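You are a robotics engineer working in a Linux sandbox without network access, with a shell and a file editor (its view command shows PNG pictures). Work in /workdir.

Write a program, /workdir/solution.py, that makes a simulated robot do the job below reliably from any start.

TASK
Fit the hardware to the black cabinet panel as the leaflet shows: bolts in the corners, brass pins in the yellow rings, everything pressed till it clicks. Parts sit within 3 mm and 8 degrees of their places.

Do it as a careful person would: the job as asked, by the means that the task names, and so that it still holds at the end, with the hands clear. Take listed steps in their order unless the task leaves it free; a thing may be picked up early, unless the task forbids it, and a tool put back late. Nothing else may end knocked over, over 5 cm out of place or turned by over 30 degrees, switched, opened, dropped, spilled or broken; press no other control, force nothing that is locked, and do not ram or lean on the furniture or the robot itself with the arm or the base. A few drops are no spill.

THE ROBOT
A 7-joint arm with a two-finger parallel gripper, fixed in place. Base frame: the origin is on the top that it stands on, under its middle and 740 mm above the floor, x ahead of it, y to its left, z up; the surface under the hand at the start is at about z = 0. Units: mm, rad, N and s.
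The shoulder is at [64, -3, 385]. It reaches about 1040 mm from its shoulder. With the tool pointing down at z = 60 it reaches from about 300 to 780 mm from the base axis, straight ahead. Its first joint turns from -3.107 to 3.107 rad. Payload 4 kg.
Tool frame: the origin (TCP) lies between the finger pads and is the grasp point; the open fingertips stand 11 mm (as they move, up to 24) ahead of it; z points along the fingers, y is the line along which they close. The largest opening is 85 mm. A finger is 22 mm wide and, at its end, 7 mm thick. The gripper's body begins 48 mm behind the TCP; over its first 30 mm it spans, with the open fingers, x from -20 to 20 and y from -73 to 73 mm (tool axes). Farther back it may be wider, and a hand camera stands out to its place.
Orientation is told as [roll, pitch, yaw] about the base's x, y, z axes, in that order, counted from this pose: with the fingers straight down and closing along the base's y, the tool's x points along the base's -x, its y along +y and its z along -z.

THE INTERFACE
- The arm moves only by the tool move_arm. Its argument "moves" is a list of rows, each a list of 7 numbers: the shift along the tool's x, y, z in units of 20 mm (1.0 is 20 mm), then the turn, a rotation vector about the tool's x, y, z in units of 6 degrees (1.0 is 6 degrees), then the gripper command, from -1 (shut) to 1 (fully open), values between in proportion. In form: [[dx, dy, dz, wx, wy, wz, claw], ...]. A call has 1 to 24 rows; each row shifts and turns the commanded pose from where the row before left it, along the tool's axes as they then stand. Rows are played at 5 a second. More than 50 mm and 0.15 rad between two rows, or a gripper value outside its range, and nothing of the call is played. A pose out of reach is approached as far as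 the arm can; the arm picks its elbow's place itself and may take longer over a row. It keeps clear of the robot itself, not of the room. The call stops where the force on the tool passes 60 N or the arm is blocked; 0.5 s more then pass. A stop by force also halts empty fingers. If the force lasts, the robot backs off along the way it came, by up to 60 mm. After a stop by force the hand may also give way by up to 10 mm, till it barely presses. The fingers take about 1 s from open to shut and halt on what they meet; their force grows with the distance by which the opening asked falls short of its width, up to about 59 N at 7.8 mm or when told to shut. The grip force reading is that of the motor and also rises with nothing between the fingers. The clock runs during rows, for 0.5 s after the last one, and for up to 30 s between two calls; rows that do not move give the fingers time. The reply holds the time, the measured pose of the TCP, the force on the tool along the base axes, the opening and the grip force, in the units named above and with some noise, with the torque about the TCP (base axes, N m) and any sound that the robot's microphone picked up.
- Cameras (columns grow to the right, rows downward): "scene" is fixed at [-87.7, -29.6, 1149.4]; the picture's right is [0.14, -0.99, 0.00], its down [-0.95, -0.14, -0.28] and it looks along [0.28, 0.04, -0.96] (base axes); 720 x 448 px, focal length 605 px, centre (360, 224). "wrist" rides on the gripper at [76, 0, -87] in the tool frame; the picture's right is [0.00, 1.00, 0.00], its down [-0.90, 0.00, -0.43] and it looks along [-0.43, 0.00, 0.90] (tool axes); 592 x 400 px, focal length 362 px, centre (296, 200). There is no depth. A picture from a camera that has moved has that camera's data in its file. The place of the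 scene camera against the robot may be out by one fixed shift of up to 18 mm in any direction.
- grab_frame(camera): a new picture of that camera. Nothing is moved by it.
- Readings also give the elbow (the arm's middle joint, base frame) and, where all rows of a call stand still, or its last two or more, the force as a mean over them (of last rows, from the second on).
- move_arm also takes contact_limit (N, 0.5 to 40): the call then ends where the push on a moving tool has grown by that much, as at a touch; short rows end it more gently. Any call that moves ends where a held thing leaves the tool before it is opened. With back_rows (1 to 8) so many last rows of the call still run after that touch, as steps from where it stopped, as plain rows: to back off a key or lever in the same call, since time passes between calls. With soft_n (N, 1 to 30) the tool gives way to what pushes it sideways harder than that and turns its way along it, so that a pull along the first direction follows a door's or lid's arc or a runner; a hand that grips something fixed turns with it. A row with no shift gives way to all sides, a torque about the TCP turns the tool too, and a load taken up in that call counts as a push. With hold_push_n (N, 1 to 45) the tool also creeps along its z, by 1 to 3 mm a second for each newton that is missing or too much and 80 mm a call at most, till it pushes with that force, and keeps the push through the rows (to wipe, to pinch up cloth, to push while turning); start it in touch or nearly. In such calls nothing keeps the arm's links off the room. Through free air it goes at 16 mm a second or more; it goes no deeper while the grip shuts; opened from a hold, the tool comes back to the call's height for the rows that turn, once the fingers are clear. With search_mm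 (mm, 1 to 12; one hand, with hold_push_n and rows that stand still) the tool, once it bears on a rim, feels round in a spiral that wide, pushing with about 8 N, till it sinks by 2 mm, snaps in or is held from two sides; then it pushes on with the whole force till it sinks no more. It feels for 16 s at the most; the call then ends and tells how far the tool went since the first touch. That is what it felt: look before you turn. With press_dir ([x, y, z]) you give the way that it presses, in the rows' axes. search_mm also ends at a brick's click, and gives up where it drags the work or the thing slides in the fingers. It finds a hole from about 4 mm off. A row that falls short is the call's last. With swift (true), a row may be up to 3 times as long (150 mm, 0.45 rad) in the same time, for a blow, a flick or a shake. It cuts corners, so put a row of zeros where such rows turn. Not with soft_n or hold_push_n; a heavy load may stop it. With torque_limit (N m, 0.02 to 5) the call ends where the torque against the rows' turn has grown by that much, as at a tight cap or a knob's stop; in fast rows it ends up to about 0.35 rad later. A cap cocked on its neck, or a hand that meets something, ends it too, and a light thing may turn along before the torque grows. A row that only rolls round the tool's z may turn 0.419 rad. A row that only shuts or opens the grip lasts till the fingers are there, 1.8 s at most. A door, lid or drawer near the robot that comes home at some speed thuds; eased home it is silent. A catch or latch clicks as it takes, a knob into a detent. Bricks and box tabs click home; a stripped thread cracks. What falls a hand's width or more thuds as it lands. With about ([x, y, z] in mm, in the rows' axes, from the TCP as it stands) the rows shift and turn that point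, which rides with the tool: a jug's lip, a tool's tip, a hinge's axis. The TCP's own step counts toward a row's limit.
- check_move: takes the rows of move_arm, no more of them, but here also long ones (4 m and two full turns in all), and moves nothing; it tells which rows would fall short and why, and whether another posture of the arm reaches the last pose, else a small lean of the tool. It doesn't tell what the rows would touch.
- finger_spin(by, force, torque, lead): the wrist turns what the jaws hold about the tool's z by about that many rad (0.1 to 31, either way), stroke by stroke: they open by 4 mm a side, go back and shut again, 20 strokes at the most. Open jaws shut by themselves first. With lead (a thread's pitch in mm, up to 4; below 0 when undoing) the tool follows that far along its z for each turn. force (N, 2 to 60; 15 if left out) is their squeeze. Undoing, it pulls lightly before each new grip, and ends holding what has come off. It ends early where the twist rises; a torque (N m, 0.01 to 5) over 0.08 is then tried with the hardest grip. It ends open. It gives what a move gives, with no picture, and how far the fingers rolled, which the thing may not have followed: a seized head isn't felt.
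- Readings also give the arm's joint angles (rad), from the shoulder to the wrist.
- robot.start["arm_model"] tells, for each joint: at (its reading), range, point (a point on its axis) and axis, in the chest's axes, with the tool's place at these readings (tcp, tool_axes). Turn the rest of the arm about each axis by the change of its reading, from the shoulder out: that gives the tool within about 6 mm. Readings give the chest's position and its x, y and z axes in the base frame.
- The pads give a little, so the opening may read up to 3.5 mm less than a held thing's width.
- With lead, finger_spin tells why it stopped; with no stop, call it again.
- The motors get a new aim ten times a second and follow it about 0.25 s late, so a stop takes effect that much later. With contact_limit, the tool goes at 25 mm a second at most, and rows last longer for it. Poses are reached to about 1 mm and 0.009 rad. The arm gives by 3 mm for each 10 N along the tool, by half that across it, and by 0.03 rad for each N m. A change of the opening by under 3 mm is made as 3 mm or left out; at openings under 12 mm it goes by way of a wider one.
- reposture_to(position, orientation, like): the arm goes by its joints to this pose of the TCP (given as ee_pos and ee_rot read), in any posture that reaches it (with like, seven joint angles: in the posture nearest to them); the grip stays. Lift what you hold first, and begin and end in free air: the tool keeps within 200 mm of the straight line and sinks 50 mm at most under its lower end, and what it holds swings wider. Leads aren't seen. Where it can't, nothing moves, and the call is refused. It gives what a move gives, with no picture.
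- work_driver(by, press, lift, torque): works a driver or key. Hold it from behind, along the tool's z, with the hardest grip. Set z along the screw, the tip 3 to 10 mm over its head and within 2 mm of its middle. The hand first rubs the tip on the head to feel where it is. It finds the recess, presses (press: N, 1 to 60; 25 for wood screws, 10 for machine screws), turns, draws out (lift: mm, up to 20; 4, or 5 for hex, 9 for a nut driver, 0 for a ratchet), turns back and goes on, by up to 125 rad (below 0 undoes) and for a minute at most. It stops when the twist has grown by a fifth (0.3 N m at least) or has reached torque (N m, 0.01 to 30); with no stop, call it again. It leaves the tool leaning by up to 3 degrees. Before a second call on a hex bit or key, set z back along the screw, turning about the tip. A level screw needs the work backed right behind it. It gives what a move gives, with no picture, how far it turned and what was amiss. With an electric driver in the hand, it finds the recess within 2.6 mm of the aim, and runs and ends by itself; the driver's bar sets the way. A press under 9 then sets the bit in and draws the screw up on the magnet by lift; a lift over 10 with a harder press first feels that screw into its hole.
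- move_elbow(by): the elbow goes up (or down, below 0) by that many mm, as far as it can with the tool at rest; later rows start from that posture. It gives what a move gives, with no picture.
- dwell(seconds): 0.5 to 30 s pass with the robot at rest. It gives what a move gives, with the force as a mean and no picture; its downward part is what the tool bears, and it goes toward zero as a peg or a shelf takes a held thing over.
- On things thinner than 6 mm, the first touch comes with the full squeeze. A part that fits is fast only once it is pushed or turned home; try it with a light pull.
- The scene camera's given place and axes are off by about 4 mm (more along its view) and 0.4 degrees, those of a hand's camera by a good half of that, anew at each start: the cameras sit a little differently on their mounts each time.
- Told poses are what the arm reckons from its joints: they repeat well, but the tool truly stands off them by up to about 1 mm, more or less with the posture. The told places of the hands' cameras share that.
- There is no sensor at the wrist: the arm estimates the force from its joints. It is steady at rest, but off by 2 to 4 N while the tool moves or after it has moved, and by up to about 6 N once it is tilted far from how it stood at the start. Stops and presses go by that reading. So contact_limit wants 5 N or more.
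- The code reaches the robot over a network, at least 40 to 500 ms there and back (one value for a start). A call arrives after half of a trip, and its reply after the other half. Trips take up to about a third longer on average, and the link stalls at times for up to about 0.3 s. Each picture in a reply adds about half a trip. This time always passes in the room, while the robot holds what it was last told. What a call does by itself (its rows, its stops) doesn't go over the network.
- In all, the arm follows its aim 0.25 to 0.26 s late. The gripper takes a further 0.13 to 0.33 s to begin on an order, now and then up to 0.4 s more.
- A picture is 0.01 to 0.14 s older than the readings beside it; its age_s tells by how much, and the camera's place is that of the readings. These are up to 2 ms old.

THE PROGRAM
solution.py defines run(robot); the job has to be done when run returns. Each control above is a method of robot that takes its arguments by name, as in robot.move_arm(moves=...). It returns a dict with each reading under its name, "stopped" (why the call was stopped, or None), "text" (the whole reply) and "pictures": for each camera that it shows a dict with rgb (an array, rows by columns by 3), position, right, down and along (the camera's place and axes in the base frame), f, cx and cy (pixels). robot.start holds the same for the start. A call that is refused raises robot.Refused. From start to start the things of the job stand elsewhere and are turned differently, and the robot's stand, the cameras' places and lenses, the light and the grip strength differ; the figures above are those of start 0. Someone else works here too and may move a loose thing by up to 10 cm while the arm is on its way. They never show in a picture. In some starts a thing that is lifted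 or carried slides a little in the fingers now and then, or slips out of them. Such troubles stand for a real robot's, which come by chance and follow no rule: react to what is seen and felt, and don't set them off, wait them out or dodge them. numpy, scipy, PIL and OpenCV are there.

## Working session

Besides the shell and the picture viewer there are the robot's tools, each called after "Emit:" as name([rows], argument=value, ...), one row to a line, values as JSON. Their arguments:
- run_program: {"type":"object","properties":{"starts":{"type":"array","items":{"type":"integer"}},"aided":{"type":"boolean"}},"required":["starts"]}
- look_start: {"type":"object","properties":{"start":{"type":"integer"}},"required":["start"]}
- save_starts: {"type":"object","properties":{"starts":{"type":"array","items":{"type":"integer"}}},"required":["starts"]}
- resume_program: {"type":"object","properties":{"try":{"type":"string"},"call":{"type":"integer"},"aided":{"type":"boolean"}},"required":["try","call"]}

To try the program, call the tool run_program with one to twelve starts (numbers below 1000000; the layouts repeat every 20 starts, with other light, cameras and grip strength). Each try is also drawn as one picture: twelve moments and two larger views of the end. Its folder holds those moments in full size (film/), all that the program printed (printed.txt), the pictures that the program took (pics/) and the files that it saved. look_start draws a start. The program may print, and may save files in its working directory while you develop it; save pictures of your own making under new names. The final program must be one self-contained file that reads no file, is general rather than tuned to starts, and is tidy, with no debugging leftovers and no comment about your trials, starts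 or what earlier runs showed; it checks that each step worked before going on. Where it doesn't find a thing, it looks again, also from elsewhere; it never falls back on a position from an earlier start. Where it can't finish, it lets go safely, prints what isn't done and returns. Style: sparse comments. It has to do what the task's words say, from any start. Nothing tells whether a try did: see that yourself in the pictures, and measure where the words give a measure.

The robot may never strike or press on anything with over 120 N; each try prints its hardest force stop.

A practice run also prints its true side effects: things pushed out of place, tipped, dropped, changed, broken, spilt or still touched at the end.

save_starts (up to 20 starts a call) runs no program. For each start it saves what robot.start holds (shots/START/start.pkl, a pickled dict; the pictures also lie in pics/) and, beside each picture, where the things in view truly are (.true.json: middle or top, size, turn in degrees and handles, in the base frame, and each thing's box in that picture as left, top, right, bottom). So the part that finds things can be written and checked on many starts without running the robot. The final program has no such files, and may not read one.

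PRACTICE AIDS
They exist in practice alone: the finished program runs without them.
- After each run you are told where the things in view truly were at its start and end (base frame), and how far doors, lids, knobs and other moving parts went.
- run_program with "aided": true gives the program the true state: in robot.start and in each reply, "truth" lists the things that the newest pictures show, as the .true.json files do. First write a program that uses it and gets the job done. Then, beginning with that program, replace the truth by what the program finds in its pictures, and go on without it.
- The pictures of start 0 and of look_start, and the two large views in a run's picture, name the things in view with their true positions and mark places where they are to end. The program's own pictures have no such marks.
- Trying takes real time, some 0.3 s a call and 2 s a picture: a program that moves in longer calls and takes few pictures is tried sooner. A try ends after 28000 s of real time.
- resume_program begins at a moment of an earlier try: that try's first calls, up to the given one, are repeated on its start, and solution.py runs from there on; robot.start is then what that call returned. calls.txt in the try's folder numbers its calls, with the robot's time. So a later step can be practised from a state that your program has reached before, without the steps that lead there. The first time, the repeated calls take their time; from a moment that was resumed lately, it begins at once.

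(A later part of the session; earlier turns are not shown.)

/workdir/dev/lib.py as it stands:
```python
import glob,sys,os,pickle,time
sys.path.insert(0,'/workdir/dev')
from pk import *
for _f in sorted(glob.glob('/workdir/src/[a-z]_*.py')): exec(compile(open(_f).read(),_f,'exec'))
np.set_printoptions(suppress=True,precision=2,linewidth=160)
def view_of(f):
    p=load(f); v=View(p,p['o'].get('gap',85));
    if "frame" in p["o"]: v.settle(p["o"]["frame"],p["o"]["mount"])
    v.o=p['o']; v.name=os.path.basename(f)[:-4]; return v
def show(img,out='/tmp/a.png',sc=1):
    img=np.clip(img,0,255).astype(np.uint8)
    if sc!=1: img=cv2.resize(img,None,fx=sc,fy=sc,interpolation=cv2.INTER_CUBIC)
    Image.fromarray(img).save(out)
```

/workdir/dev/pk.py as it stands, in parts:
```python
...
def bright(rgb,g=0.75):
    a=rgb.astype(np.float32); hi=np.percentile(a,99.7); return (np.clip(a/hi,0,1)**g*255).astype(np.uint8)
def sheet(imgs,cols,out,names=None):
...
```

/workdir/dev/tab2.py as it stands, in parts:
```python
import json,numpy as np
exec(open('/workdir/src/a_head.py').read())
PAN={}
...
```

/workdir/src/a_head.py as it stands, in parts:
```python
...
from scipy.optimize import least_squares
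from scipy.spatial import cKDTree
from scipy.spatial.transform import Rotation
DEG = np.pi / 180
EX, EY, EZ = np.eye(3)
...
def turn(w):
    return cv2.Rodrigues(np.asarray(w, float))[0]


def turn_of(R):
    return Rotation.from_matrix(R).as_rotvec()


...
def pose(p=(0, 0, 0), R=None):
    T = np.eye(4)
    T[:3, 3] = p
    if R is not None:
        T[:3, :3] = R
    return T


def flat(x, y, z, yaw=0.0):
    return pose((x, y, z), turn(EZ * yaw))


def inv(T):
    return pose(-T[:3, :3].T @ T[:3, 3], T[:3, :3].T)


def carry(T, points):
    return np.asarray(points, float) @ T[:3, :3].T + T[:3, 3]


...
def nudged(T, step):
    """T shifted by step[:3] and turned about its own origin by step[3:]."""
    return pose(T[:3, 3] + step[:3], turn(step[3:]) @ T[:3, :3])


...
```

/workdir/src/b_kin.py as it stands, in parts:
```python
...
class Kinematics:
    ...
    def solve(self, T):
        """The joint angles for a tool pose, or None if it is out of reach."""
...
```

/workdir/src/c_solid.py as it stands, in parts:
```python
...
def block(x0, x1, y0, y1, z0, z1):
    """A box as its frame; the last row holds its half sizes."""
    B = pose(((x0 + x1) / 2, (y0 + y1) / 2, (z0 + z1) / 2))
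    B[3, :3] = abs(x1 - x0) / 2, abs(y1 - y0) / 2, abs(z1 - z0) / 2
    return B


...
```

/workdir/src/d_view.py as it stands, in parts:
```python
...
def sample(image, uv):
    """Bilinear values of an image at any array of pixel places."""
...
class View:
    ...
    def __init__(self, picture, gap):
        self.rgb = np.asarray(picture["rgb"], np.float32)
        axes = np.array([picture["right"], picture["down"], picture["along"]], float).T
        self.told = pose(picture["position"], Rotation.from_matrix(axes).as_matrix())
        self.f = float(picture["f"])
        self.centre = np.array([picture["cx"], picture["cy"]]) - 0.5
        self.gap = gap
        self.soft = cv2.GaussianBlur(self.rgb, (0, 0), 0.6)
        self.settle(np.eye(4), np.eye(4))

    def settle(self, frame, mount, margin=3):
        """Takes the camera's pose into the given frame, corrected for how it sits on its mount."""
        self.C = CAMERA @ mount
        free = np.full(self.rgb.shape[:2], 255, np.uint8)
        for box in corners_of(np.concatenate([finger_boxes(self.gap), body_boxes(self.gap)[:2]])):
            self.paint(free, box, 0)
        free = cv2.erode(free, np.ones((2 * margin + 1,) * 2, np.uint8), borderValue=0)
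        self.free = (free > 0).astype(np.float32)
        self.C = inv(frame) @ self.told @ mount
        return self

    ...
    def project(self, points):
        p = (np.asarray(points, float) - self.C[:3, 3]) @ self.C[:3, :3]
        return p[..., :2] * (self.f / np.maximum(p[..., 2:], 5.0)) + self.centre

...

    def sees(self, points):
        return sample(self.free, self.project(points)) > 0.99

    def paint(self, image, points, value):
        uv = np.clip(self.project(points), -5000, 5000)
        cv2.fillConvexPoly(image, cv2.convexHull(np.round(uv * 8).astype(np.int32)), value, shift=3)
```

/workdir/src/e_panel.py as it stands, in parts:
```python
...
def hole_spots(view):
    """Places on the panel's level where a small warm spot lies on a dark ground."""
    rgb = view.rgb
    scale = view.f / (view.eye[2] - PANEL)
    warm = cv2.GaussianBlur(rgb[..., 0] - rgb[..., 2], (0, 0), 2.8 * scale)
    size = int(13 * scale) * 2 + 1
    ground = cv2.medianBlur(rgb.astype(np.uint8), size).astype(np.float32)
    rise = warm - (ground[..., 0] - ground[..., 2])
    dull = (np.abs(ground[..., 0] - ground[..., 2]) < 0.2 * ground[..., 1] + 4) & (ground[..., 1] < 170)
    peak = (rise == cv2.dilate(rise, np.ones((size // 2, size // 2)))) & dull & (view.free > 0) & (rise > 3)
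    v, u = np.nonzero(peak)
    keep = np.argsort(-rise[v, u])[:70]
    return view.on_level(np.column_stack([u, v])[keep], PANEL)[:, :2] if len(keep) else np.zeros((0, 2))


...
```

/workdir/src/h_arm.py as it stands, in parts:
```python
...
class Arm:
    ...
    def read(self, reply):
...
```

View /tmp/b.png

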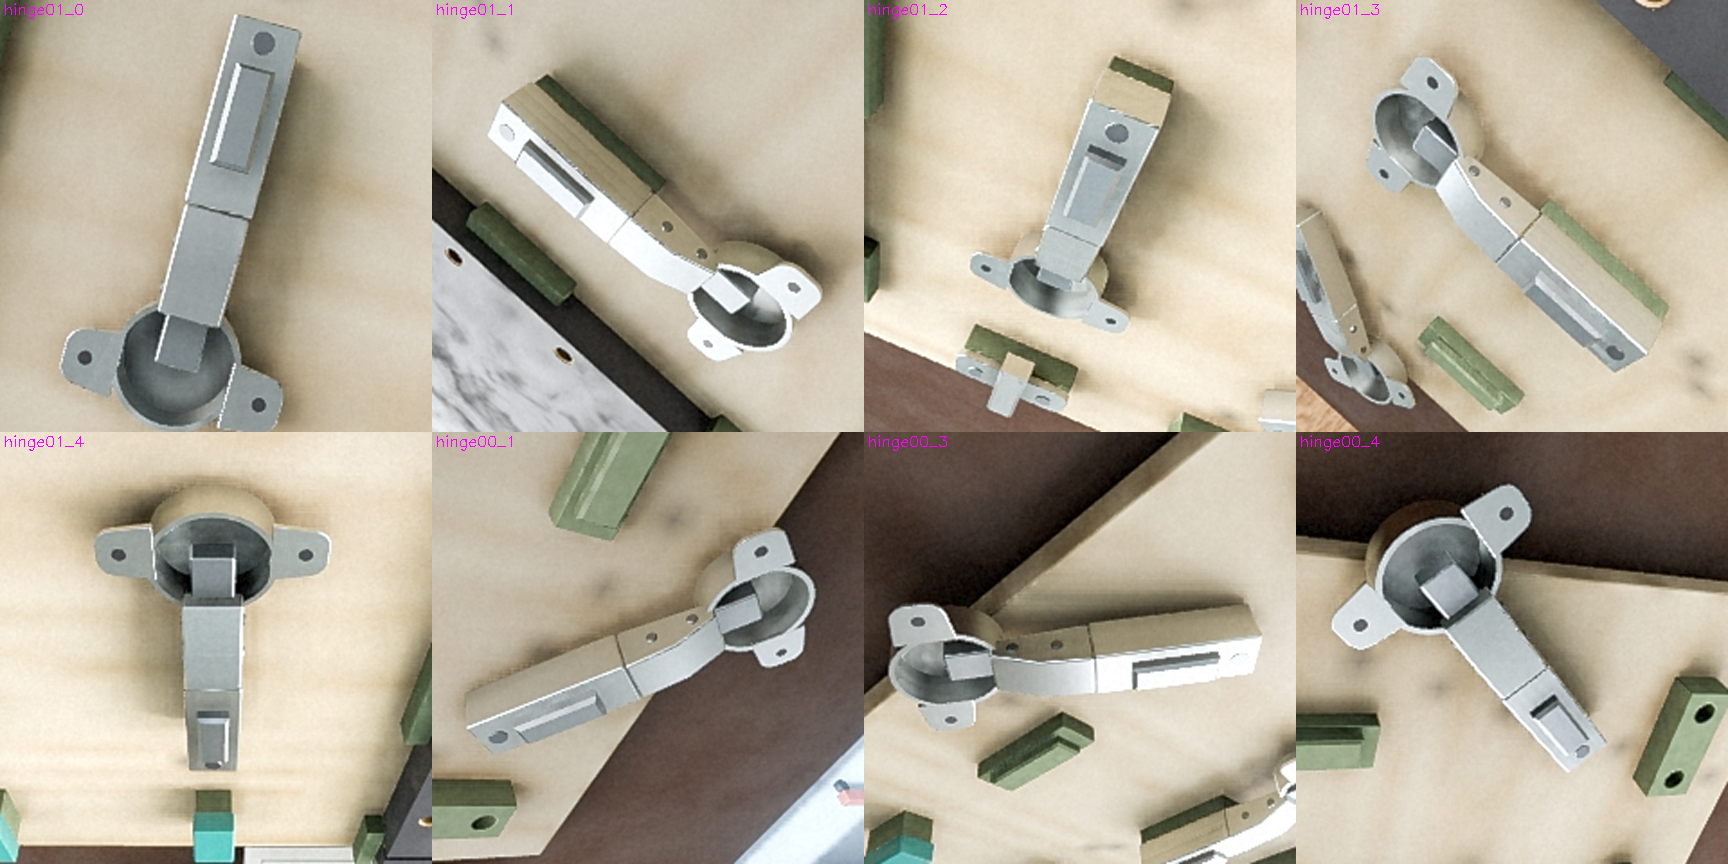

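View /tmp/a.png

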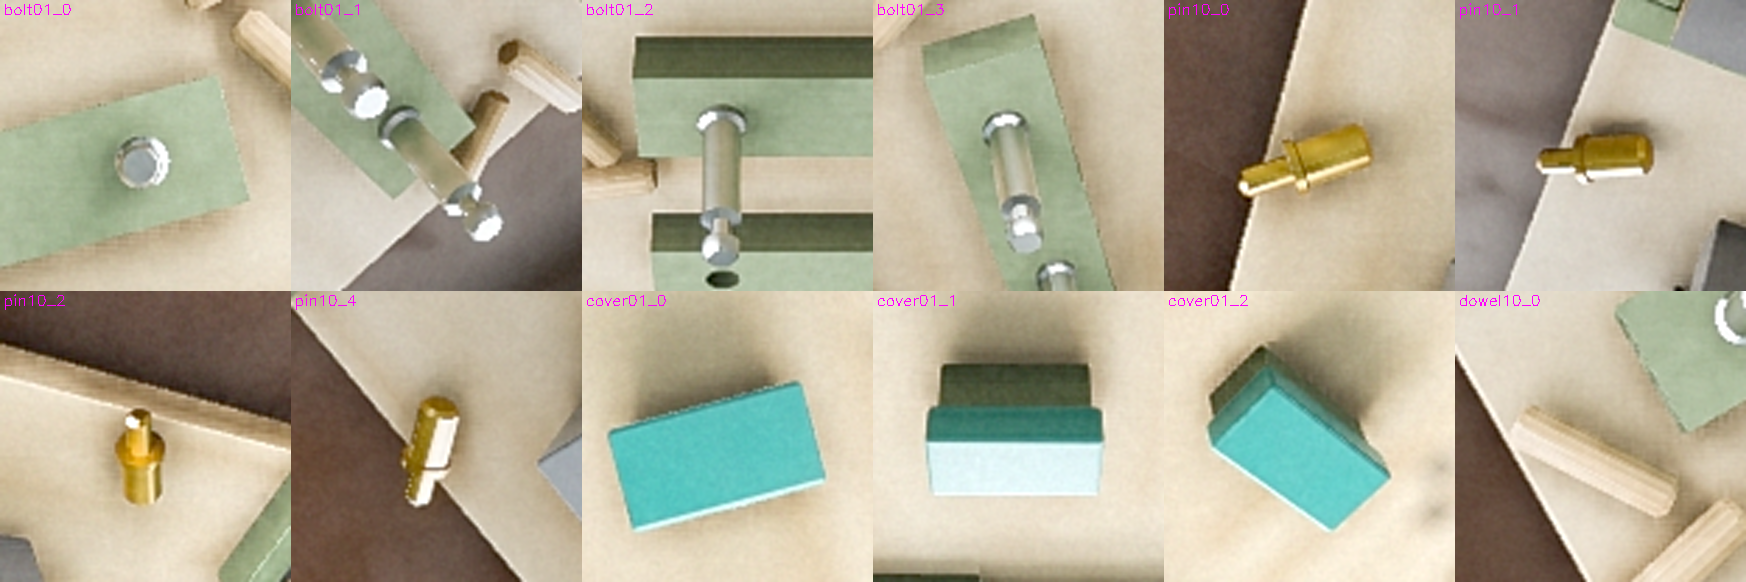

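```bash
cd /workdir && cat > src/f_shape.py <<'E'


# ---------------------------------------------------------------- shapes

def slab(x0, x1, y0, y1, z0, z1, bevel=0.0):
    """The corners of a box whose top edges may be bevelled."""
    levels = [(z0, 0), (z1 - bevel, 0), (z1, bevel)] if bevel else [(z0, 0), (z1, 0)]
    return np.array([(x, y, z) for z, b in levels for x in (x0 + b, x1 - b) for y in (y0 + b, y1 - b)], float)


def turned(x, y, *profile, sides=16):
    """The corners of an upright round body, from pairs of height and radius."""
    angles = (np.arange(sides) + 0.5) * 2 * np.pi / sides
    return np.array([(x + r * np.cos(a), y + r * np.sin(a), z) for z, r in profile for a in angles])


def prism(outline, z0, z1):
    return np.array([(x, y, z) for z in (z0, z1) for x, y in outline], float)


def box_planes(boxes):
    normals = np.concatenate([boxes[:, :3, :3], -boxes[:, :3, :3]], axis=2).transpose(0, 2, 1)
    offsets = -np.einsum("bfi,bi->bf", normals, boxes[:, :3, 3]) - np.tile(boxes[:, 3, :3], 2)
    return np.dstack([normals, offsets]).reshape(-1, 4), np.arange(len(boxes)) * 6


def hidden(points, eye, planes, starts, slack=0.15):
    """Whether the lines from the points to the eye pass through one of some convex bodies."""
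    if not len(planes) or not len(points):
        return np.zeros(len(points), bool)
    a = planes[:, :3] @ points.T + planes[:, 3:] + slack
    b = (planes[:, :3] @ eye + planes[:, 3] + slack)[:, None] - a
    t = -a / np.where(np.abs(b) < 1e-9, 1e-9, b)
    enter = np.maximum.reduceat(np.where(b < -1e-9, t, 0), starts)
    leave = np.minimum.reduceat(np.where(b < -1e-9, 1, t), starts)
    return (np.maximum(enter, 0) < np.minimum(leave, 1)).any(axis=0)


class Shape:
    """A body of convex pieces, with flat marks on it, as points along its edges and on its faces."""

    def __init__(self, pieces, marks=(), spacing=1.6):
        self.pieces = list(pieces)
        self.corners = np.concatenate(self.pieces)
        self.middle = (self.corners.min(axis=0) + self.corners.max(axis=0)) / 2
        self.radius = np.linalg.norm(self.corners - self.middle, axis=1).max()
        self.boxes = np.array([block(*np.column_stack([p.min(axis=0), p.max(axis=0)]).ravel()) for p in self.pieces])
        planes, edges, skin, first = [], [], [], 0
        for points in self.pieces:
            hull = ConvexHull(points)
            planes.append(np.unique(hull.equations.round(5), axis=0))
            for f, (corners, neighbours) in enumerate(zip(hull.simplices, hull.neighbors)):
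                n, (a, b, c) = hull.equations[f, :3], points[corners]
                skin += [((u * a + v * b + (1 - u - v) * c), n, np.linalg.norm(np.cross(b - a, c - a)))
                         for u, v in ((0.2, 0.2), (0.6, 0.2), (0.2, 0.6))]
                for k, g in enumerate(neighbours):
                    if g > f and n @ hull.equations[g, :3] < 0.9999:
                        edges.append((*(first + np.delete(corners, k)), n, hull.equations[g, :3], False))
            first += len(points)
        for outline, normal in marks:
            n = len(outline)
            edges += [(first + k, first + (k + 1) % n, np.array(normal), np.array(normal), True) for k in range(n)]
            first += n
        self.planes, self.starts = np.concatenate(planes), np.cumsum([0] + [len(p) for p in planes[:-1]])
        self.skin, self.skin_normals, self.skin_areas = (np.array(column) for column in zip(*skin))
        nodes = np.concatenate([self.corners] + [outline for outline, _ in marks])
        i, j, one, other, drawn = (np.array(column) for column in zip(*edges))
        length = np.linalg.norm(nodes[j] - nodes[i], axis=1)
        count = np.ceil(length / spacing).astype(int)
        e = np.repeat(np.arange(len(i)), count)
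        t = np.concatenate([(np.arange(n) + 0.5) / n for n in count])[:, None]
        self.points, self.runs = nodes[i[e]] * (1 - t) + nodes[j[e]] * t, (nodes[j] - nodes[i])[e] / count[e, None]
        self.one, self.other = one[e], other[e]
        bend = np.sum(self.one * self.other, axis=1)
        self.crease = np.where(drawn[e], 0.7, np.where(bend < 0.3, 0.8, np.where(bend < 0.85, 0.3, 0.0)))
        self.links = i[e], j[e], t

    def edges(self, T, view, screens=None):
        """The edge points that a view shows: index, place, pixel, normal in the picture and weight."""
        eye = carry(inv(T), view.eye)
        ray = eye - self.points
        a, b = np.sum(self.one * ray, axis=1) > 0, np.sum(self.other * ray, axis=1) > 0
        weight = np.where(a != b, 1.0, self.crease * a)
        k = np.nonzero(weight)[0]
        k = k[~hidden(self.points[k], eye, self.planes, self.starts)]
        p = carry(T, self.points[k])
        if screens is not None:
            keep = ~hidden(p, view.eye, *screens, slack=0.7)
            k, p = k[keep], p[keep]
        uv = view.project(p)
        run = view.project(p + self.runs[k] @ T[:3, :3].T) - uv
        length = np.linalg.norm(run, axis=1) + 1e-9
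        keep = view.shows(uv)
        normal = run[:, ::-1] * (-1, 1) / length[:, None]
        return k[keep], p[keep], uv[keep], normal[keep], (weight[k] * length)[keep]


def edge_peaks(view, uv, normal, offsets):
    """How clearly an edge crosses each normal at each offset, from 0 to 1."""
    J = sample(view.tensor, uv[:, None] + normal[:, None] * offsets[:, None])
    nx, ny = normal.T[..., None]
    across = J[..., 0] * nx ** 2 + 2 * J[..., 1] * nx * ny + J[..., 2] * ny ** 2
    strength = np.sqrt(np.maximum(2 * across - J[..., 0] - J[..., 2], 0))
    top = ndimage.maximum_filter1d(strength, 5, axis=1) + 1e-6
    return (strength / top) ** 4 * top ** 2 / (top ** 2 + 1)


def stiffness(shifts, turns, axes=np.eye(3)):
    """How firmly a guess is trusted, from its spread along and about three axes."""
    S = np.zeros((6, 6))
    S[:3, :3] = axes / np.square(np.ones(3) * shifts) @ axes.T
    S[3:, 3:] = axes / np.square(np.ones(3) * turns) @ axes.T
    return S


def fit(shape, guess, views, trust, boxes=(), reach=3.0):
    """The pose near the guess at which the shape's edges lie on those in the views, and how well they do."""
    screens = box_planes(boxes) if len(boxes) else None
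    pivot = pose(shape.middle)
    start = T = guess @ pivot
    scales = [view.f / np.linalg.norm(view.eye - T[:3, 3]) for view in views]
    spread = max(reach * np.mean(scales) / 2, 0.8)
    while True:
        offsets = np.arange(-np.ceil(5 * spread + 3), np.ceil(5 * spread + 3) + 1) / 2
        rows = []
        for view in views:
            _, p, uv, normal, weight = shape.edges(T @ inv(pivot), view, screens)
            if len(p):
                depth = (p - view.eye) @ view.C[:3, 2]
                g = np.column_stack([normal * view.f, -np.sum(normal * (uv - view.centre), axis=1)])
                g = g @ view.C[:3, :3].T / depth[:, None]
                rows.append((np.hstack([g, np.cross(p - T[:3, 3], g)]), edge_peaks(view, uv, normal, offsets), weight))
        if not rows:
            return guess, 0.0
        J, peaks, weight = (np.concatenate(column) for column in zip(*rows))
        strayed = np.concatenate([T[:3, 3] - start[:3, 3], turn_of(T[:3, :3] @ start[:3, :3].T)])
        step = np.zeros(6)
        for _ in range(6):
            pull = peaks * np.exp(-0.5 * ((offsets - (J @ step)[:, None]) / spread) ** 2)
            mass = pull.sum(axis=1) + 1e-9
            w = weight * mass / (mass + 0.6) / (8 * spread ** 2)
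            step = np.linalg.solve((J.T * w) @ J + trust, (J.T * w) @ (pull @ offsets / mass) - trust @ strayed)
        T = nudged(T, step)
        if spread <= 0.8:
            near = np.exp(-0.5 * ((offsets - (J @ step)[:, None]) / 0.8) ** 2)
            return T @ inv(pivot), float(weight @ (peaks * near).max(axis=1) / weight.sum())
        spread = max(spread * 0.6, 0.8)
E
python3 - <<'E'
s=open('/workdir/src/d_view.py').read()
s=s.replace('''        self.settle(np.eye(4), np.eye(4))
''','''        light = self.soft.mean(axis=2)
        red, green, blue = cv2.split(cv2.GaussianBlur(self.rgb, (0, 0), 0.8))
        tones = np.dstack([light, 1.5 * (red - green), 1.5 * (green - blue)])
        dx, dy = (cv2.Scharr(tones, -1, *order) / 32 for order in ((1, 0), (0, 1)))
        tensor = np.dstack([(dx * dx).sum(axis=2), (dx * dy).sum(axis=2), (dy * dy).sum(axis=2)])
        grain = np.sqrt(np.percentile(tensor[::3, ::3, 0] + tensor[::3, ::3, 2], 40))
        self.tensor = tensor / (2.0 * grain + 0.025 * cv2.GaussianBlur(light, (0, 0), 3))[..., None] ** 2
        self.settle(np.eye(4), np.eye(4))
''')
s=s.replace('''    def sees(self, points):
        return sample(self.free, self.project(points)) > 0.99
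''','''    def shows(self, uv):
        u, v = np.moveaxis(np.clip(np.round(uv), 0, np.array(self.free.shape[::-1]) - 1).astype(int), -1, 0)
        return self.free[v, u]

    def sees(self, points):
        return self.shows(self.project(points))
''')
s=s.replace("self.free = (free > 0).astype(np.float32)","self.free = free > 0")
s=s.replace("            self.paint(free, box, 0)\n","            self.paint(free, box, 0)\n")
open('/workdir/src/d_view.py','w').write(s)
s=open('/workdir/src/e_panel.py').read()
s=s.replace("(view.free > 0)","view.free")
open('/workdir/src/e_panel.py','w').write(s)
s=open('/workdir/src/a_head.py').read()
s=s.replace("import cKDTree","import ConvexHull, cKDTree")
open('/workdir/src/a_head.py','w').write(s)
E
cat >> dev/lib.py <<'E'
def overlay(v,items,centre,half=60,sc=3,boxes=(),dots=True):
    c=np.round(v.project(centre)).astype(int); M=np.array([[sc,0,-(c[0]-half)*sc+(sc-1)/2],[0,sc,-(c[1]-half)*sc+(sc-1)/2]],float)
    im=cv2.warpAffine(v.rgb,M,(int(2*half*sc),int(2*half*sc)),flags=cv2.INTER_CUBIC)
    im=bright(np.clip(im,0,255)).copy(); cols=[(255,0,0),(0,0,255),(255,0,255),(0,200,0)]
    for k,(shape,T) in enumerate(items):
        _,p,uv,n,w=shape.edges(T,v,box_planes(boxes) if len(boxes) else None)
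        for q in uv@M[:,:2].T+M[:,2]: cv2.circle(im,tuple(np.round(q*8).astype(int).tolist()),6,cols[k%4],-1,cv2.LINE_AA,3)
    return im
E
cat > dev/shapefit.py <<'E'
from lib import *
def ring(x,y,z,r): return (turned(x,y,(z,r),sides=12),EZ)
def rect(x0,x1,y0,y1,z): return (np.array([(x0,y0,z),(x1,y0,z),(x1,y1,z),(x0,y1,z)],float),EZ)
def rounded(hx,hy,r): return [(sx*(hx-r+r*np.cos(a)),sy*(hy-r+r*np.sin(a))) for sx in(1,-1) for sy in(1,-1) for a in np.arange(5)*np.pi/8]
def peg(x,y,r,d): return turned(x,y,(-d,r-1),(-d+1,r),(0,r))
MOD={
'dowel':(dict(r=4,top=18,c=1),lambda p:([turned(0,0,(-12,p.r-p.c),(-12+p.c,p.r),(p.top-p.c,p.r),(p.top,p.r-p.c))],[])),
'bolt':(dict(rc=5,hc=1.5,r=3.7,hs=25,rn=2,hn=28.5,rh=3.6,top=34.5),lambda p:([peg(0,0,4,10),turned(0,0,(0,p.rc),(p.hc,p.rc)),turned(0,0,(p.hc,p.r),(p.hs,p.r)),turned(0,0,(p.hs,p.rn),(p.hn,p.rn)),turned(0,0,(p.hn,p.rn+.3),(p.hn+1.5,p.rh),(p.top-1,p.rh),(p.top,p.rh-1))],[])),
'pin':(dict(rp=2.5,d=9,rc=5,hc=1.5,r=4,top=14),lambda p:([peg(0,0,p.rp,p.d),turned(0,0,(0,p.rc),(p.hc,p.rc)),turned(0,0,(p.hc,p.r),(p.top-1,p.r),(p.top,p.r-1))],[])),
'clip':(dict(hx=14,hy=7,top=16,rp=2.5,d=9,a=2,b=10,c=4.5),lambda p:([slab(-p.hx,p.hx,-p.hy,p.hy,0,p.top),peg(-8,0,p.rp,p.d),peg(8,0,p.rp,p.d)],[rect(p.a,p.b,-p.c,p.c,p.top),rect(-p.b,-p.a,-p.c,p.c,p.top)])),
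'plate':(dict(hx=25,hy=9,r=5,t=3,rx=5.5,ry=20,top=10.5,b=1.5,rp=4,d=10,sx=16,sr=3.5),lambda p:([prism(rounded(p.hx,p.hy,p.r),0,p.t),slab(-p.rx,p.rx,-p.ry,p.ry,0,p.top,p.b),peg(-16,0,p.rp,p.d),peg(16,0,p.rp,p.d)],[ring(p.sx,0,p.t+.5,p.sr),ring(-p.sx,0,p.t+.5,p.sr)])),
'cover':(dict(hx=9,hy=17,top=9,b=0.8),lambda p:([slab(-p.hx,p.hx,-p.hy,p.hy,0,p.top,p.b)],[])),
'hcover':(dict(hx=21,hy=29,top=20,b=0.8),lambda p:([slab(-p.hx,p.hx,-p.hy,p.hy,0,p.top,p.b)],[])),
'hanger':(dict(hx=18,y0=-26,y1=26,top=17.5,b=1.5,rp=5,d=11,ax=6,az0=7,az1=10,ay=66,kx0=-6,kx1=18,ky=69,kz0=3,kz1=14),lambda p:([slab(-p.hx,p.hx,p.y0,p.y1,0,p.top,p.b),peg(0,-16,p.rp,p.d),peg(0,16,p.rp,p.d),slab(-p.ax,p.ax,p.y1,p.ay,p.az0,p.az1),slab(p.kx0,p.kx1,p.ay,p.ky,p.kz0,p.kz1)],[])),
'hinge':(dict(hx=9,y0=-24,y1=26,z0=3,top=18,bx=4.5,by=13,byc=0,bt=21.5,bb=1.2,nx=8.5,ny=-36,nz=17,ny2=-52,nz2=11,nb=8,nb2=3,cy=-66,cr=17.5,cz0=-3,cz1=8,ci=15.5,wx=30,wy0=-75,wy1=-58,wz=8,hx2=23.5,hy2=-66,sy=20,lx=6,ly=-66,lz=9),lambda p:([slab(-p.hx,p.hx,p.y0,p.y1,p.z0,p.top),slab(-p.bx,p.bx,p.byc-p.by,p.byc+p.by,p.top,p.bt,p.bb),
   np.array([(s*p.nx,y,z) for s in(1,-1) for y,z in[(p.y0,p.top),(p.ny,p.nz),(p.ny2,p.nz2),(p.ny2,p.nb2),(p.y0,p.nb)]]),turned(0,p.cy,(p.cz0,p.cr),(p.cz1,p.cr),sides=24)]+[prism([(s*x,y) for x,y in[(16,p.wy0),(p.wx-3.5,p.wy0+1),(p.wx-1,p.wy0+2.3),(p.wx,p.wy0+5),(p.wx,p.wy1-5),(p.wx-1,p.wy1-2.3),(p.wx-3.5,p.wy1-1),(16,p.wy1)]],p.wz-1.5,p.wz) for s in(1,-1)]+[slab(-p.lx,p.lx,p.ly,p.ny2,p.lz-3,p.lz)],
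   [(turned(0,p.cy,(p.cz1,p.ci),sides=24),EZ),ring(p.hx2,p.hy2,p.wz,2),ring(-p.hx2,p.hy2,p.wz,2),ring(0,p.sy,p.top,2.8)])),
}
from types import SimpleNamespace as NS
def nodes(fn,par):
    a,b=fn(NS(**par)); return np.concatenate(list(a)+[o for o,_ in b])
def shapefit(kind,sets,par=None,fixed=(),rounds=(3,2,1.3,0.8,0.8),prior=3.0):
    par=dict(MOD[kind][0],**(par or {})); fn=MOD[kind][1]; keys=[k for k in par if k not in fixed]; p0=dict(par)
    Ts=[s[1] for s in sets]
    for spread in rounds:
        shape=Shape(*fn(NS(**par))); N0=nodes(fn,par); dN=np.stack([(nodes(fn,dict(par,**{k:par[k]+.01}))-N0)/.01 for k in keys],-1)
        i,j,t=shape.links; dP=dN[i]*(1-t[...,None])+dN[j]*t[...,None]
        offsets=np.arange(-20,21)/2; rows=[]; n=len(keys)+6*len(sets); trust=np.eye(n)/prior**2
        for m,((V,_,tr,boxes),T) in enumerate(zip(sets,Ts)):
            o=len(keys)+6*m; trust[o:o+6,o:o+6]=tr
            for v in V:
                k,p,uv,normal,weight=shape.edges(T,v,box_planes(boxes) if len(boxes) else None)
                if not len(k): continue
                g=np.column_stack([normal*v.f,-np.sum(normal*(uv-v.centre),1)])@v.C[:3,:3].T/((p-v.eye)@v.C[:3,2])[:,None]
                J=np.zeros((len(k),n)); J[:,:len(keys)]=np.einsum('ni,nik->nk',g@T[:3,:3],dP[k]); J[:,o:o+6]=np.hstack([g,np.cross(p-T[:3,3],g)])
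                rows.append((J,edge_peaks(v,uv,normal,offsets),weight))
        J,peaks,weight=(np.concatenate(c) for c in zip(*rows)); step=np.zeros(n); st=np.zeros(n); st[:len(keys)]=[par[k]-p0[k] for k in keys]
        for _ in range(10):
            pull=peaks*np.exp(-.5*((offsets-(J@step)[:,None])/spread)**2); mass=pull.sum(1)+1e-9; w=weight*mass/(mass+.6)/(4*spread**2)
            step=np.linalg.solve((J.T*w)@J+trust,(J.T*w)@(pull@offsets/mass)-trust@st)
        for k,d in zip(keys,step): par[k]+=d
        Ts=[nudged(T,step[len(keys)+6*m:][:6]) for m,T in enumerate(Ts)]
    print(kind,', '.join(f'{k}={v:.1f}' for k,v in par.items()))
    shape=Shape(*fn(NS(**par)))
    for T,s in zip(Ts,sets): print('   ',T[:3,3],turn_of(T[:3,:3])/DEG,'score %.2f'%fit(shape,T,s[0],stiffness(1,.02),s[3],1)[1])
    return shape,Ts
def views(run,pat): return [view_of(f) for f in sorted(glob.glob(f'/workdir/runs/{run}/{pat}.pkl'))]
A,B='017_start123','017_start135'
seat=stiffness((3,3,.02),(.001,.001,.05)); loose=stiffness(3,.1)
floor=lambda z:np.array([block(-900,900,-900,900,-10,z)])
def at(kind,c,R):
    s=Shape(*MOD[kind][1](NS(**MOD[kind][0]))); return pose(np.array(c)-R@s.middle,R)
def lying(yaw,t): return turn(EZ*yaw*DEG)@turn(EX*t*DEG)
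def best(kind,V,c,Rs,boxes=()):
    s=Shape(*MOD[kind][1](NS(**MOD[kind][0])))
    r=[fit(s,at(kind,c,R),V,stiffness(3,.2),boxes,4) for R in Rs]; print(kind,[round(x[1],2) for x in r]); return (V,max(r,key=lambda x:x[1])[0],loose,boxes)
def draw(shape,Ts,sets,half,sc,n=99):
    return [overlay(v,[(shape,T)],carry(T,shape.middle),half,sc,s[3]) for T,s in zip(Ts,sets) for v in s[0][:n]]
E
cat > /tmp/q.py <<'E'
import sys; sys.path.insert(0,'/workdir/dev')
from shapefit import *
I=[]
sets=[(views(A,'bolt01*'),flat(-395,-85,27),seat,floor(27)),(views(B,'bolt01*'),flat(-395,-85,27),seat,floor(27))]
I+=draw(*shapefit('bolt',sets),sets[:1],45,3.1,3)
Rs=lambda t:[lying(y,t) for y in range(0,360,20)]
sets=[best('pin',views(A,'pin10*'),(-250,133,20),Rs(94)),best('pin',views(B,'pin10*'),(-459.5,-113.3,5),Rs(94))]
I+=draw(*shapefit('pin',sets),sets[:1],45,3.1,3)
sets=[best('dowel',views(B,'dowel10*'),(-403.5,-56.4,19),Rs(90))]
I+=draw(*shapefit('dowel',sets),sets[:1],45,3.1,2)
sets=[(views(A,'clip01*'),flat(-315,-20,27),seat,floor(27)),(views(B,'clip01*'),flat(-315,-20,27),seat,floor(27)),best('clip',views(A,'clip10*'),(-231,9,22),[lying(118,90),lying(118,-90)]),best('clip',views(B,'clip10*'),(-264.4,23.4,22),[lying(21,90),lying(21,-90)])]
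I+=draw(*shapefit('clip',sets),sets[:3],45,3.1,2)
sets=[(views(A,'cover01*'),flat(280,93,27),stiffness(3,.02),floor(15)),(views(B,'cover01*'),flat(280,93,27),stiffness(3,.02),floor(15))]
I+=draw(*shapefit('cover',sets),sets[:1],45,3.1,2)
sets=[(views(A,'hcover00*'),flat(-280,75,15),stiffness(3,.02),floor(14)),(views(B,'hcover00*'),flat(-280,75,15),stiffness(3,.02),floor(14))]
I+=draw(*shapefit('hcover',sets),sets[:1],70,2,2)
sets=[(views(A,'plate01*'),flat(280,-145,27),seat,[]),best('plate',views(A,'plate00*'),(410.7,-237.3,10),[lying(142,0)]),best('plate',views(B,'plate10*'),(409.3,-195.5,17),[lying(198,48),lying(198,-48)])]
sets[0]=sets[0][:3]+(np.array([block(256,304,-154,-136,15,27)]),)
I+=draw(*shapefit('plate',sets),sets,56,2.5,2)
sheet(I,6,'/tmp/a.png')
E
python3 /tmp/q.py
```

```text
bolt rc=4.7, hc=1.5, r=3.9, hs=25.7, rn=1.1, hn=30.3, rh=3.6, top=34.7
    [-395.36  -84.87   27.  ] [-0.   -0.01  0.8 ] score 0.63
    [-395.04  -83.69   27.02] [ 0.   -0.01  2.06] score 0.55
pin [0.65, 0.66, 0.66, 0.66, 0.35, 0.28, 0.25, 0.25, 0.3, 0.32, 0.35, 0.36, 0.36, 0.27, 0.2, 0.22, 0.24, 0.38]
pin [0.21, 0.27, 0.28, 0.27, 0.51, 0.52, 0.53, 0.52, 0.28, 0.22, 0.23, 0.23, 0.27, 0.33, 0.34, 0.36, 0.37, 0.28]
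pin rp=2.1, d=9.3, rc=4.9, hc=0.0, r=3.8, top=13.9
    [-251.18  135.08   20.63] [90.91 28.59 23.93] score 0.65
    [-461.35 -113.13    6.88] [69.12 82.8  80.31] score 0.58
dowel [0.26, 0.47, 0.49, 0.49, 0.26, 0.16, 0.12, 0.11, 0.16, 0.27, 0.47, 0.49, 0.49, 0.26, 0.16, 0.12, 0.11, 0.16]
dowel r=3.2, top=19.6, c=1.8
    [-406.54  -53.53   16.89] [71.8  22.33 45.59] score 0.52
clip [0.72, 0.21]
clip [0.67, 0.22]
clip hx=14.0, hy=7.0, top=16.3, rp=2.3, d=9.0, a=2.2, b=9.7, c=7.1
    [-315.32  -19.92   27.04] [-0.    0.01 -0.24] score 0.74
    [-315.1   -18.82   27.08] [ 0.   -0.01  0.63] score 0.68
    [-234.57    7.61   22.43] [53.7  89.72 89.66] score 0.71
    [-265.92   27.16   22.96] [88.94 17.44 16.65] score 0.67
cover hx=8.4, hy=16.6, top=8.4, b=-0.0
    [280.03  92.81  27.75] [ 0.3   0.33 -0.25] score 0.84
    [280.1   92.21  28.35] [ 0.04 -0.13  0.1 ] score 0.87
hcover hx=20.7, hy=28.7, top=20.1, b=-0.0
    [-280.06   75.25   15.65] [ 0.31 -0.04  0.  ] score 0.74
    [-279.6    75.8    16.03] [-0.19  0.27  0.15] score 0.73
plate [0.55]
plate [0.18, 0.28]
plate hx=25.7, hy=8.8, r=5.1, t=4.1, rx=6.0, ry=20.0, top=9.0, b=-0.1, rp=3.8, d=10.0, sx=16.0, sr=3.9
    [ 279.7  -145.12   27.11] [ 0.   -0.   -0.08] score 0.74
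    [ 410.59 -237.43   10.8 ] [  0.22  -0.1  141.55] score 0.69
    [ 408.78 -196.02   18.07] [  25.48   59.28 -140.01] score 0.63
```

View /tmp/a.png

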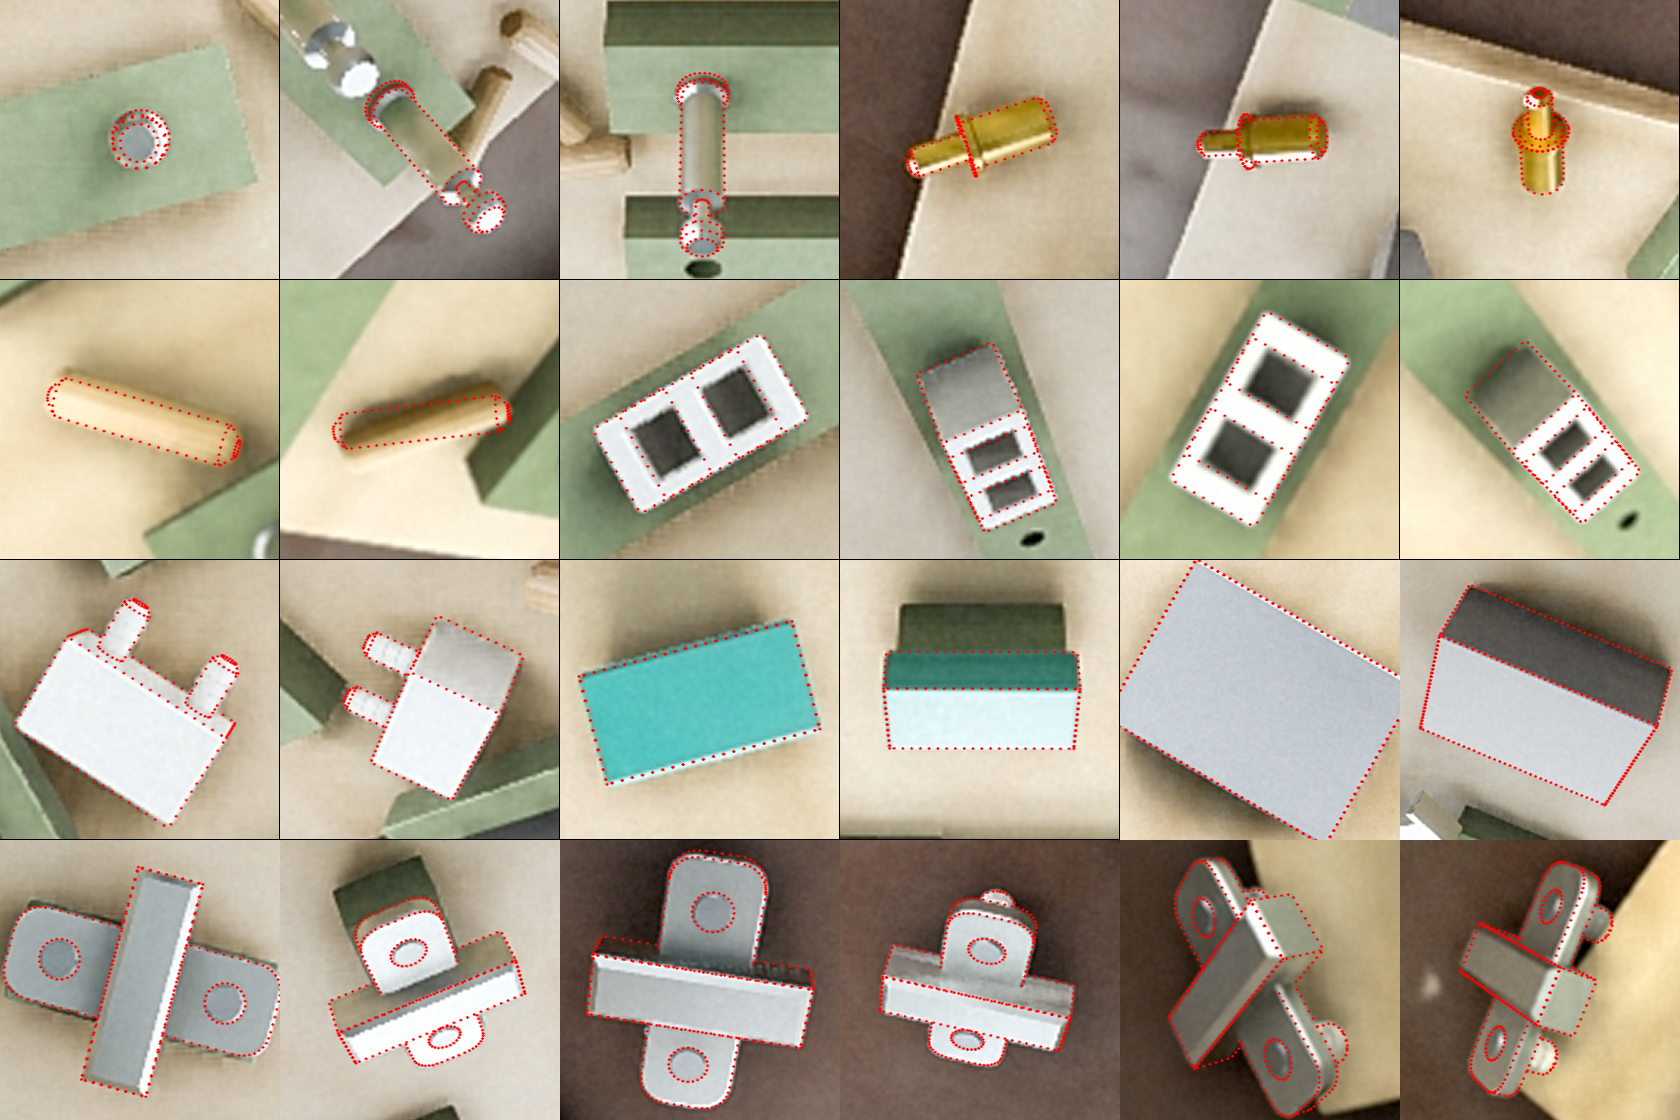

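```bash
cd /workdir && cat > /tmp/q.py <<'E'
import sys; sys.path.insert(0,'/workdir/dev')
from shapefit import *
I=[]; R=dict(rounds=(.8,.6,.5,.5),prior=.7)
def pre(kind,sets):
    s=Shape(*MOD[kind][1](NS(**MOD[kind][0]))); return [(V,fit(s,T,V,tr,b,2)[0],tr,b) for V,T,tr,b in sets]
sets=[(views(A,'bolt01*'),flat(-395,-85,27),seat,floor(27)),(views(B,'bolt01*'),flat(-395,-85,27),seat,floor(27))]
shapefit('bolt',pre('bolt',sets),**R)
sets=[best('pin',views(A,'pin10*'),(-250,133,20),[lying(30,94)]),best('pin',views(B,'pin10*'),(-459.5,-113.3,5),[lying(110,94)])]
shapefit('pin',sets,**R)
sets=[(views(A,'clip01*'),flat(-315,-20,27),seat,floor(27)),(views(B,'clip01*'),flat(-315,-20,27),seat,floor(27)),best('clip',views(A,'clip10*'),(-231,9,22),[lying(118,90)]),best('clip',views(B,'clip10*'),(-264.4,23.4,22),[lying(21,90)])]
shapefit('clip',pre('clip',sets),dict(c=4),**R)
sets=[(views(A,'plate01*'),flat(280,-145,27),seat,np.array([block(256,304,-154,-136,15,27)])),best('plate',views(A,'plate00*'),(410.7,-237.3,10),[lying(142,0)])]
shapefit('plate',pre('plate',sets),**R)
sets=[best('hanger',views(A,'hanger01*'),(-394.1,118.1,29),[lying(231,0),lying(51,0)]),best('hanger',views(B,'hanger10*'),(-406.1,189.6,18),[turn(EZ*y*DEG)@turn(EY*t*DEG) for t in(90,-90) for y in(-44,46,136,226)])]
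I+=draw(*shapefit('hanger',sets,rounds=(3,2,1,.8,.6),prior=2),sets,110,1.9,4)[:6]
sets=[best('hinge',views(A,'hinge01*'),(280,-29.2,28),[lying(0,0)]),best('hinge',views(B,'hinge01*'),(280,-29.2,28),[lying(0,0)]),best('hinge',views(A,'hinge00*'),(415.8,-59.3,26),[lying(137,5),lying(137,-5)])]
I+=draw(*shapefit('hinge',sets,rounds=(3,3,2,2,1,.8,.6),prior=2),sets,120,1.75,5)[:6]
sheet(I,4,'/tmp/a.png')
E
python3 /tmp/q.py
```

```text
bolt rc=4.7, hc=1.8, r=3.9, hs=25.7, rn=1.2, hn=29.6, rh=3.7, top=34.6
    [-395.39  -84.89   27.01] [ 0.   -0.   -0.16] score 0.64
    [-395.16  -83.7    27.03] [ 0.03 -0.02  1.23] score 0.56
pin [0.66]
pin [0.52]
pin rp=2.2, d=9.2, rc=4.9, hc=0.0, r=3.9, top=14.0
    [-251.31  135.16   20.74] [93.46 22.54 29.17] score 0.66
    [-461.5  -113.11    6.88] [69.95 82.1  81.22] score 0.58
clip [0.72]
clip [0.67]
clip hx=14.0, hy=7.0, top=16.3, rp=2.3, d=9.0, a=2.2, b=9.7, c=4.3
    [-315.33  -19.93   27.07] [-0.01  0.01 -0.24] score 0.81
    [-315.12  -18.82   27.16] [-0.01 -0.03  0.72] score 0.75
    [-234.54    7.62   22.41] [53.48 89.52 89.71] score 0.72
    [-265.91   27.11   22.92] [88.63 17.48 16.51] score 0.68
plate [0.55]
plate hx=25.8, hy=8.9, r=5.3, t=4.0, rx=6.1, ry=20.0, top=10.4, b=1.5, rp=3.8, d=10.1, sx=16.0, sr=3.9
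    [ 279.72 -145.12   27.19] [ 0.01  0.03 -0.12] score 0.75
    [ 410.59 -237.42   10.88] [  0.1   -0.11 141.51] score 0.70
hanger [0.58, 0.19]
hanger [0.09, 0.27, 0.07, 0.08, 0.06, 0.15, 0.08, 0.16]
hanger hx=18.1, y0=-26.5, y1=25.9, top=16.6, b=-0.1, rp=4.9, d=10.1, ax=6.0, az0=7.2, az1=7.3, ay=68.3, kx0=-5.2, kx1=16.6, ky=68.4, kz0=4.3, kz1=11.4
    [-410.55  130.82   25.97] [   0.64   -0.31 -129.15] score 0.70
    [-399.76  168.76   18.85] [-21.49  88.63  21.52] score 0.58
hinge [0.49]
hinge [0.44]
hinge [0.46, 0.5]
hinge hx=8.6, y0=-22.0, y1=27.0, z0=4.2, top=17.9, bx=3.9, by=12.8, byc=1.3, bt=21.9, bb=0.1, nx=8.3, ny=-38.1, nz=16.9, ny2=-52.3, nz2=11.6, nb=4.1, nb2=6.1, cy=-65.6, cr=15.7, cz0=-7.1, cz1=9.4, ci=15.8, wx=29.6, wy0=-78.0, wy1=-61.0, wz=9.5, hx2=30.9, hy2=-63.5, sy=21.3, lx=6.0, ly=-66.0, lz=9.0
    [279.92  -1.75  18.52] [-0.05 -0.07 -0.08] score 0.65
    [279.87  -2.05  19.19] [-0.04 -0.25 -0.03] score 0.60
    [397.7  -78.31  13.89] [ -2.57  -6.61 136.75] score 0.64
```

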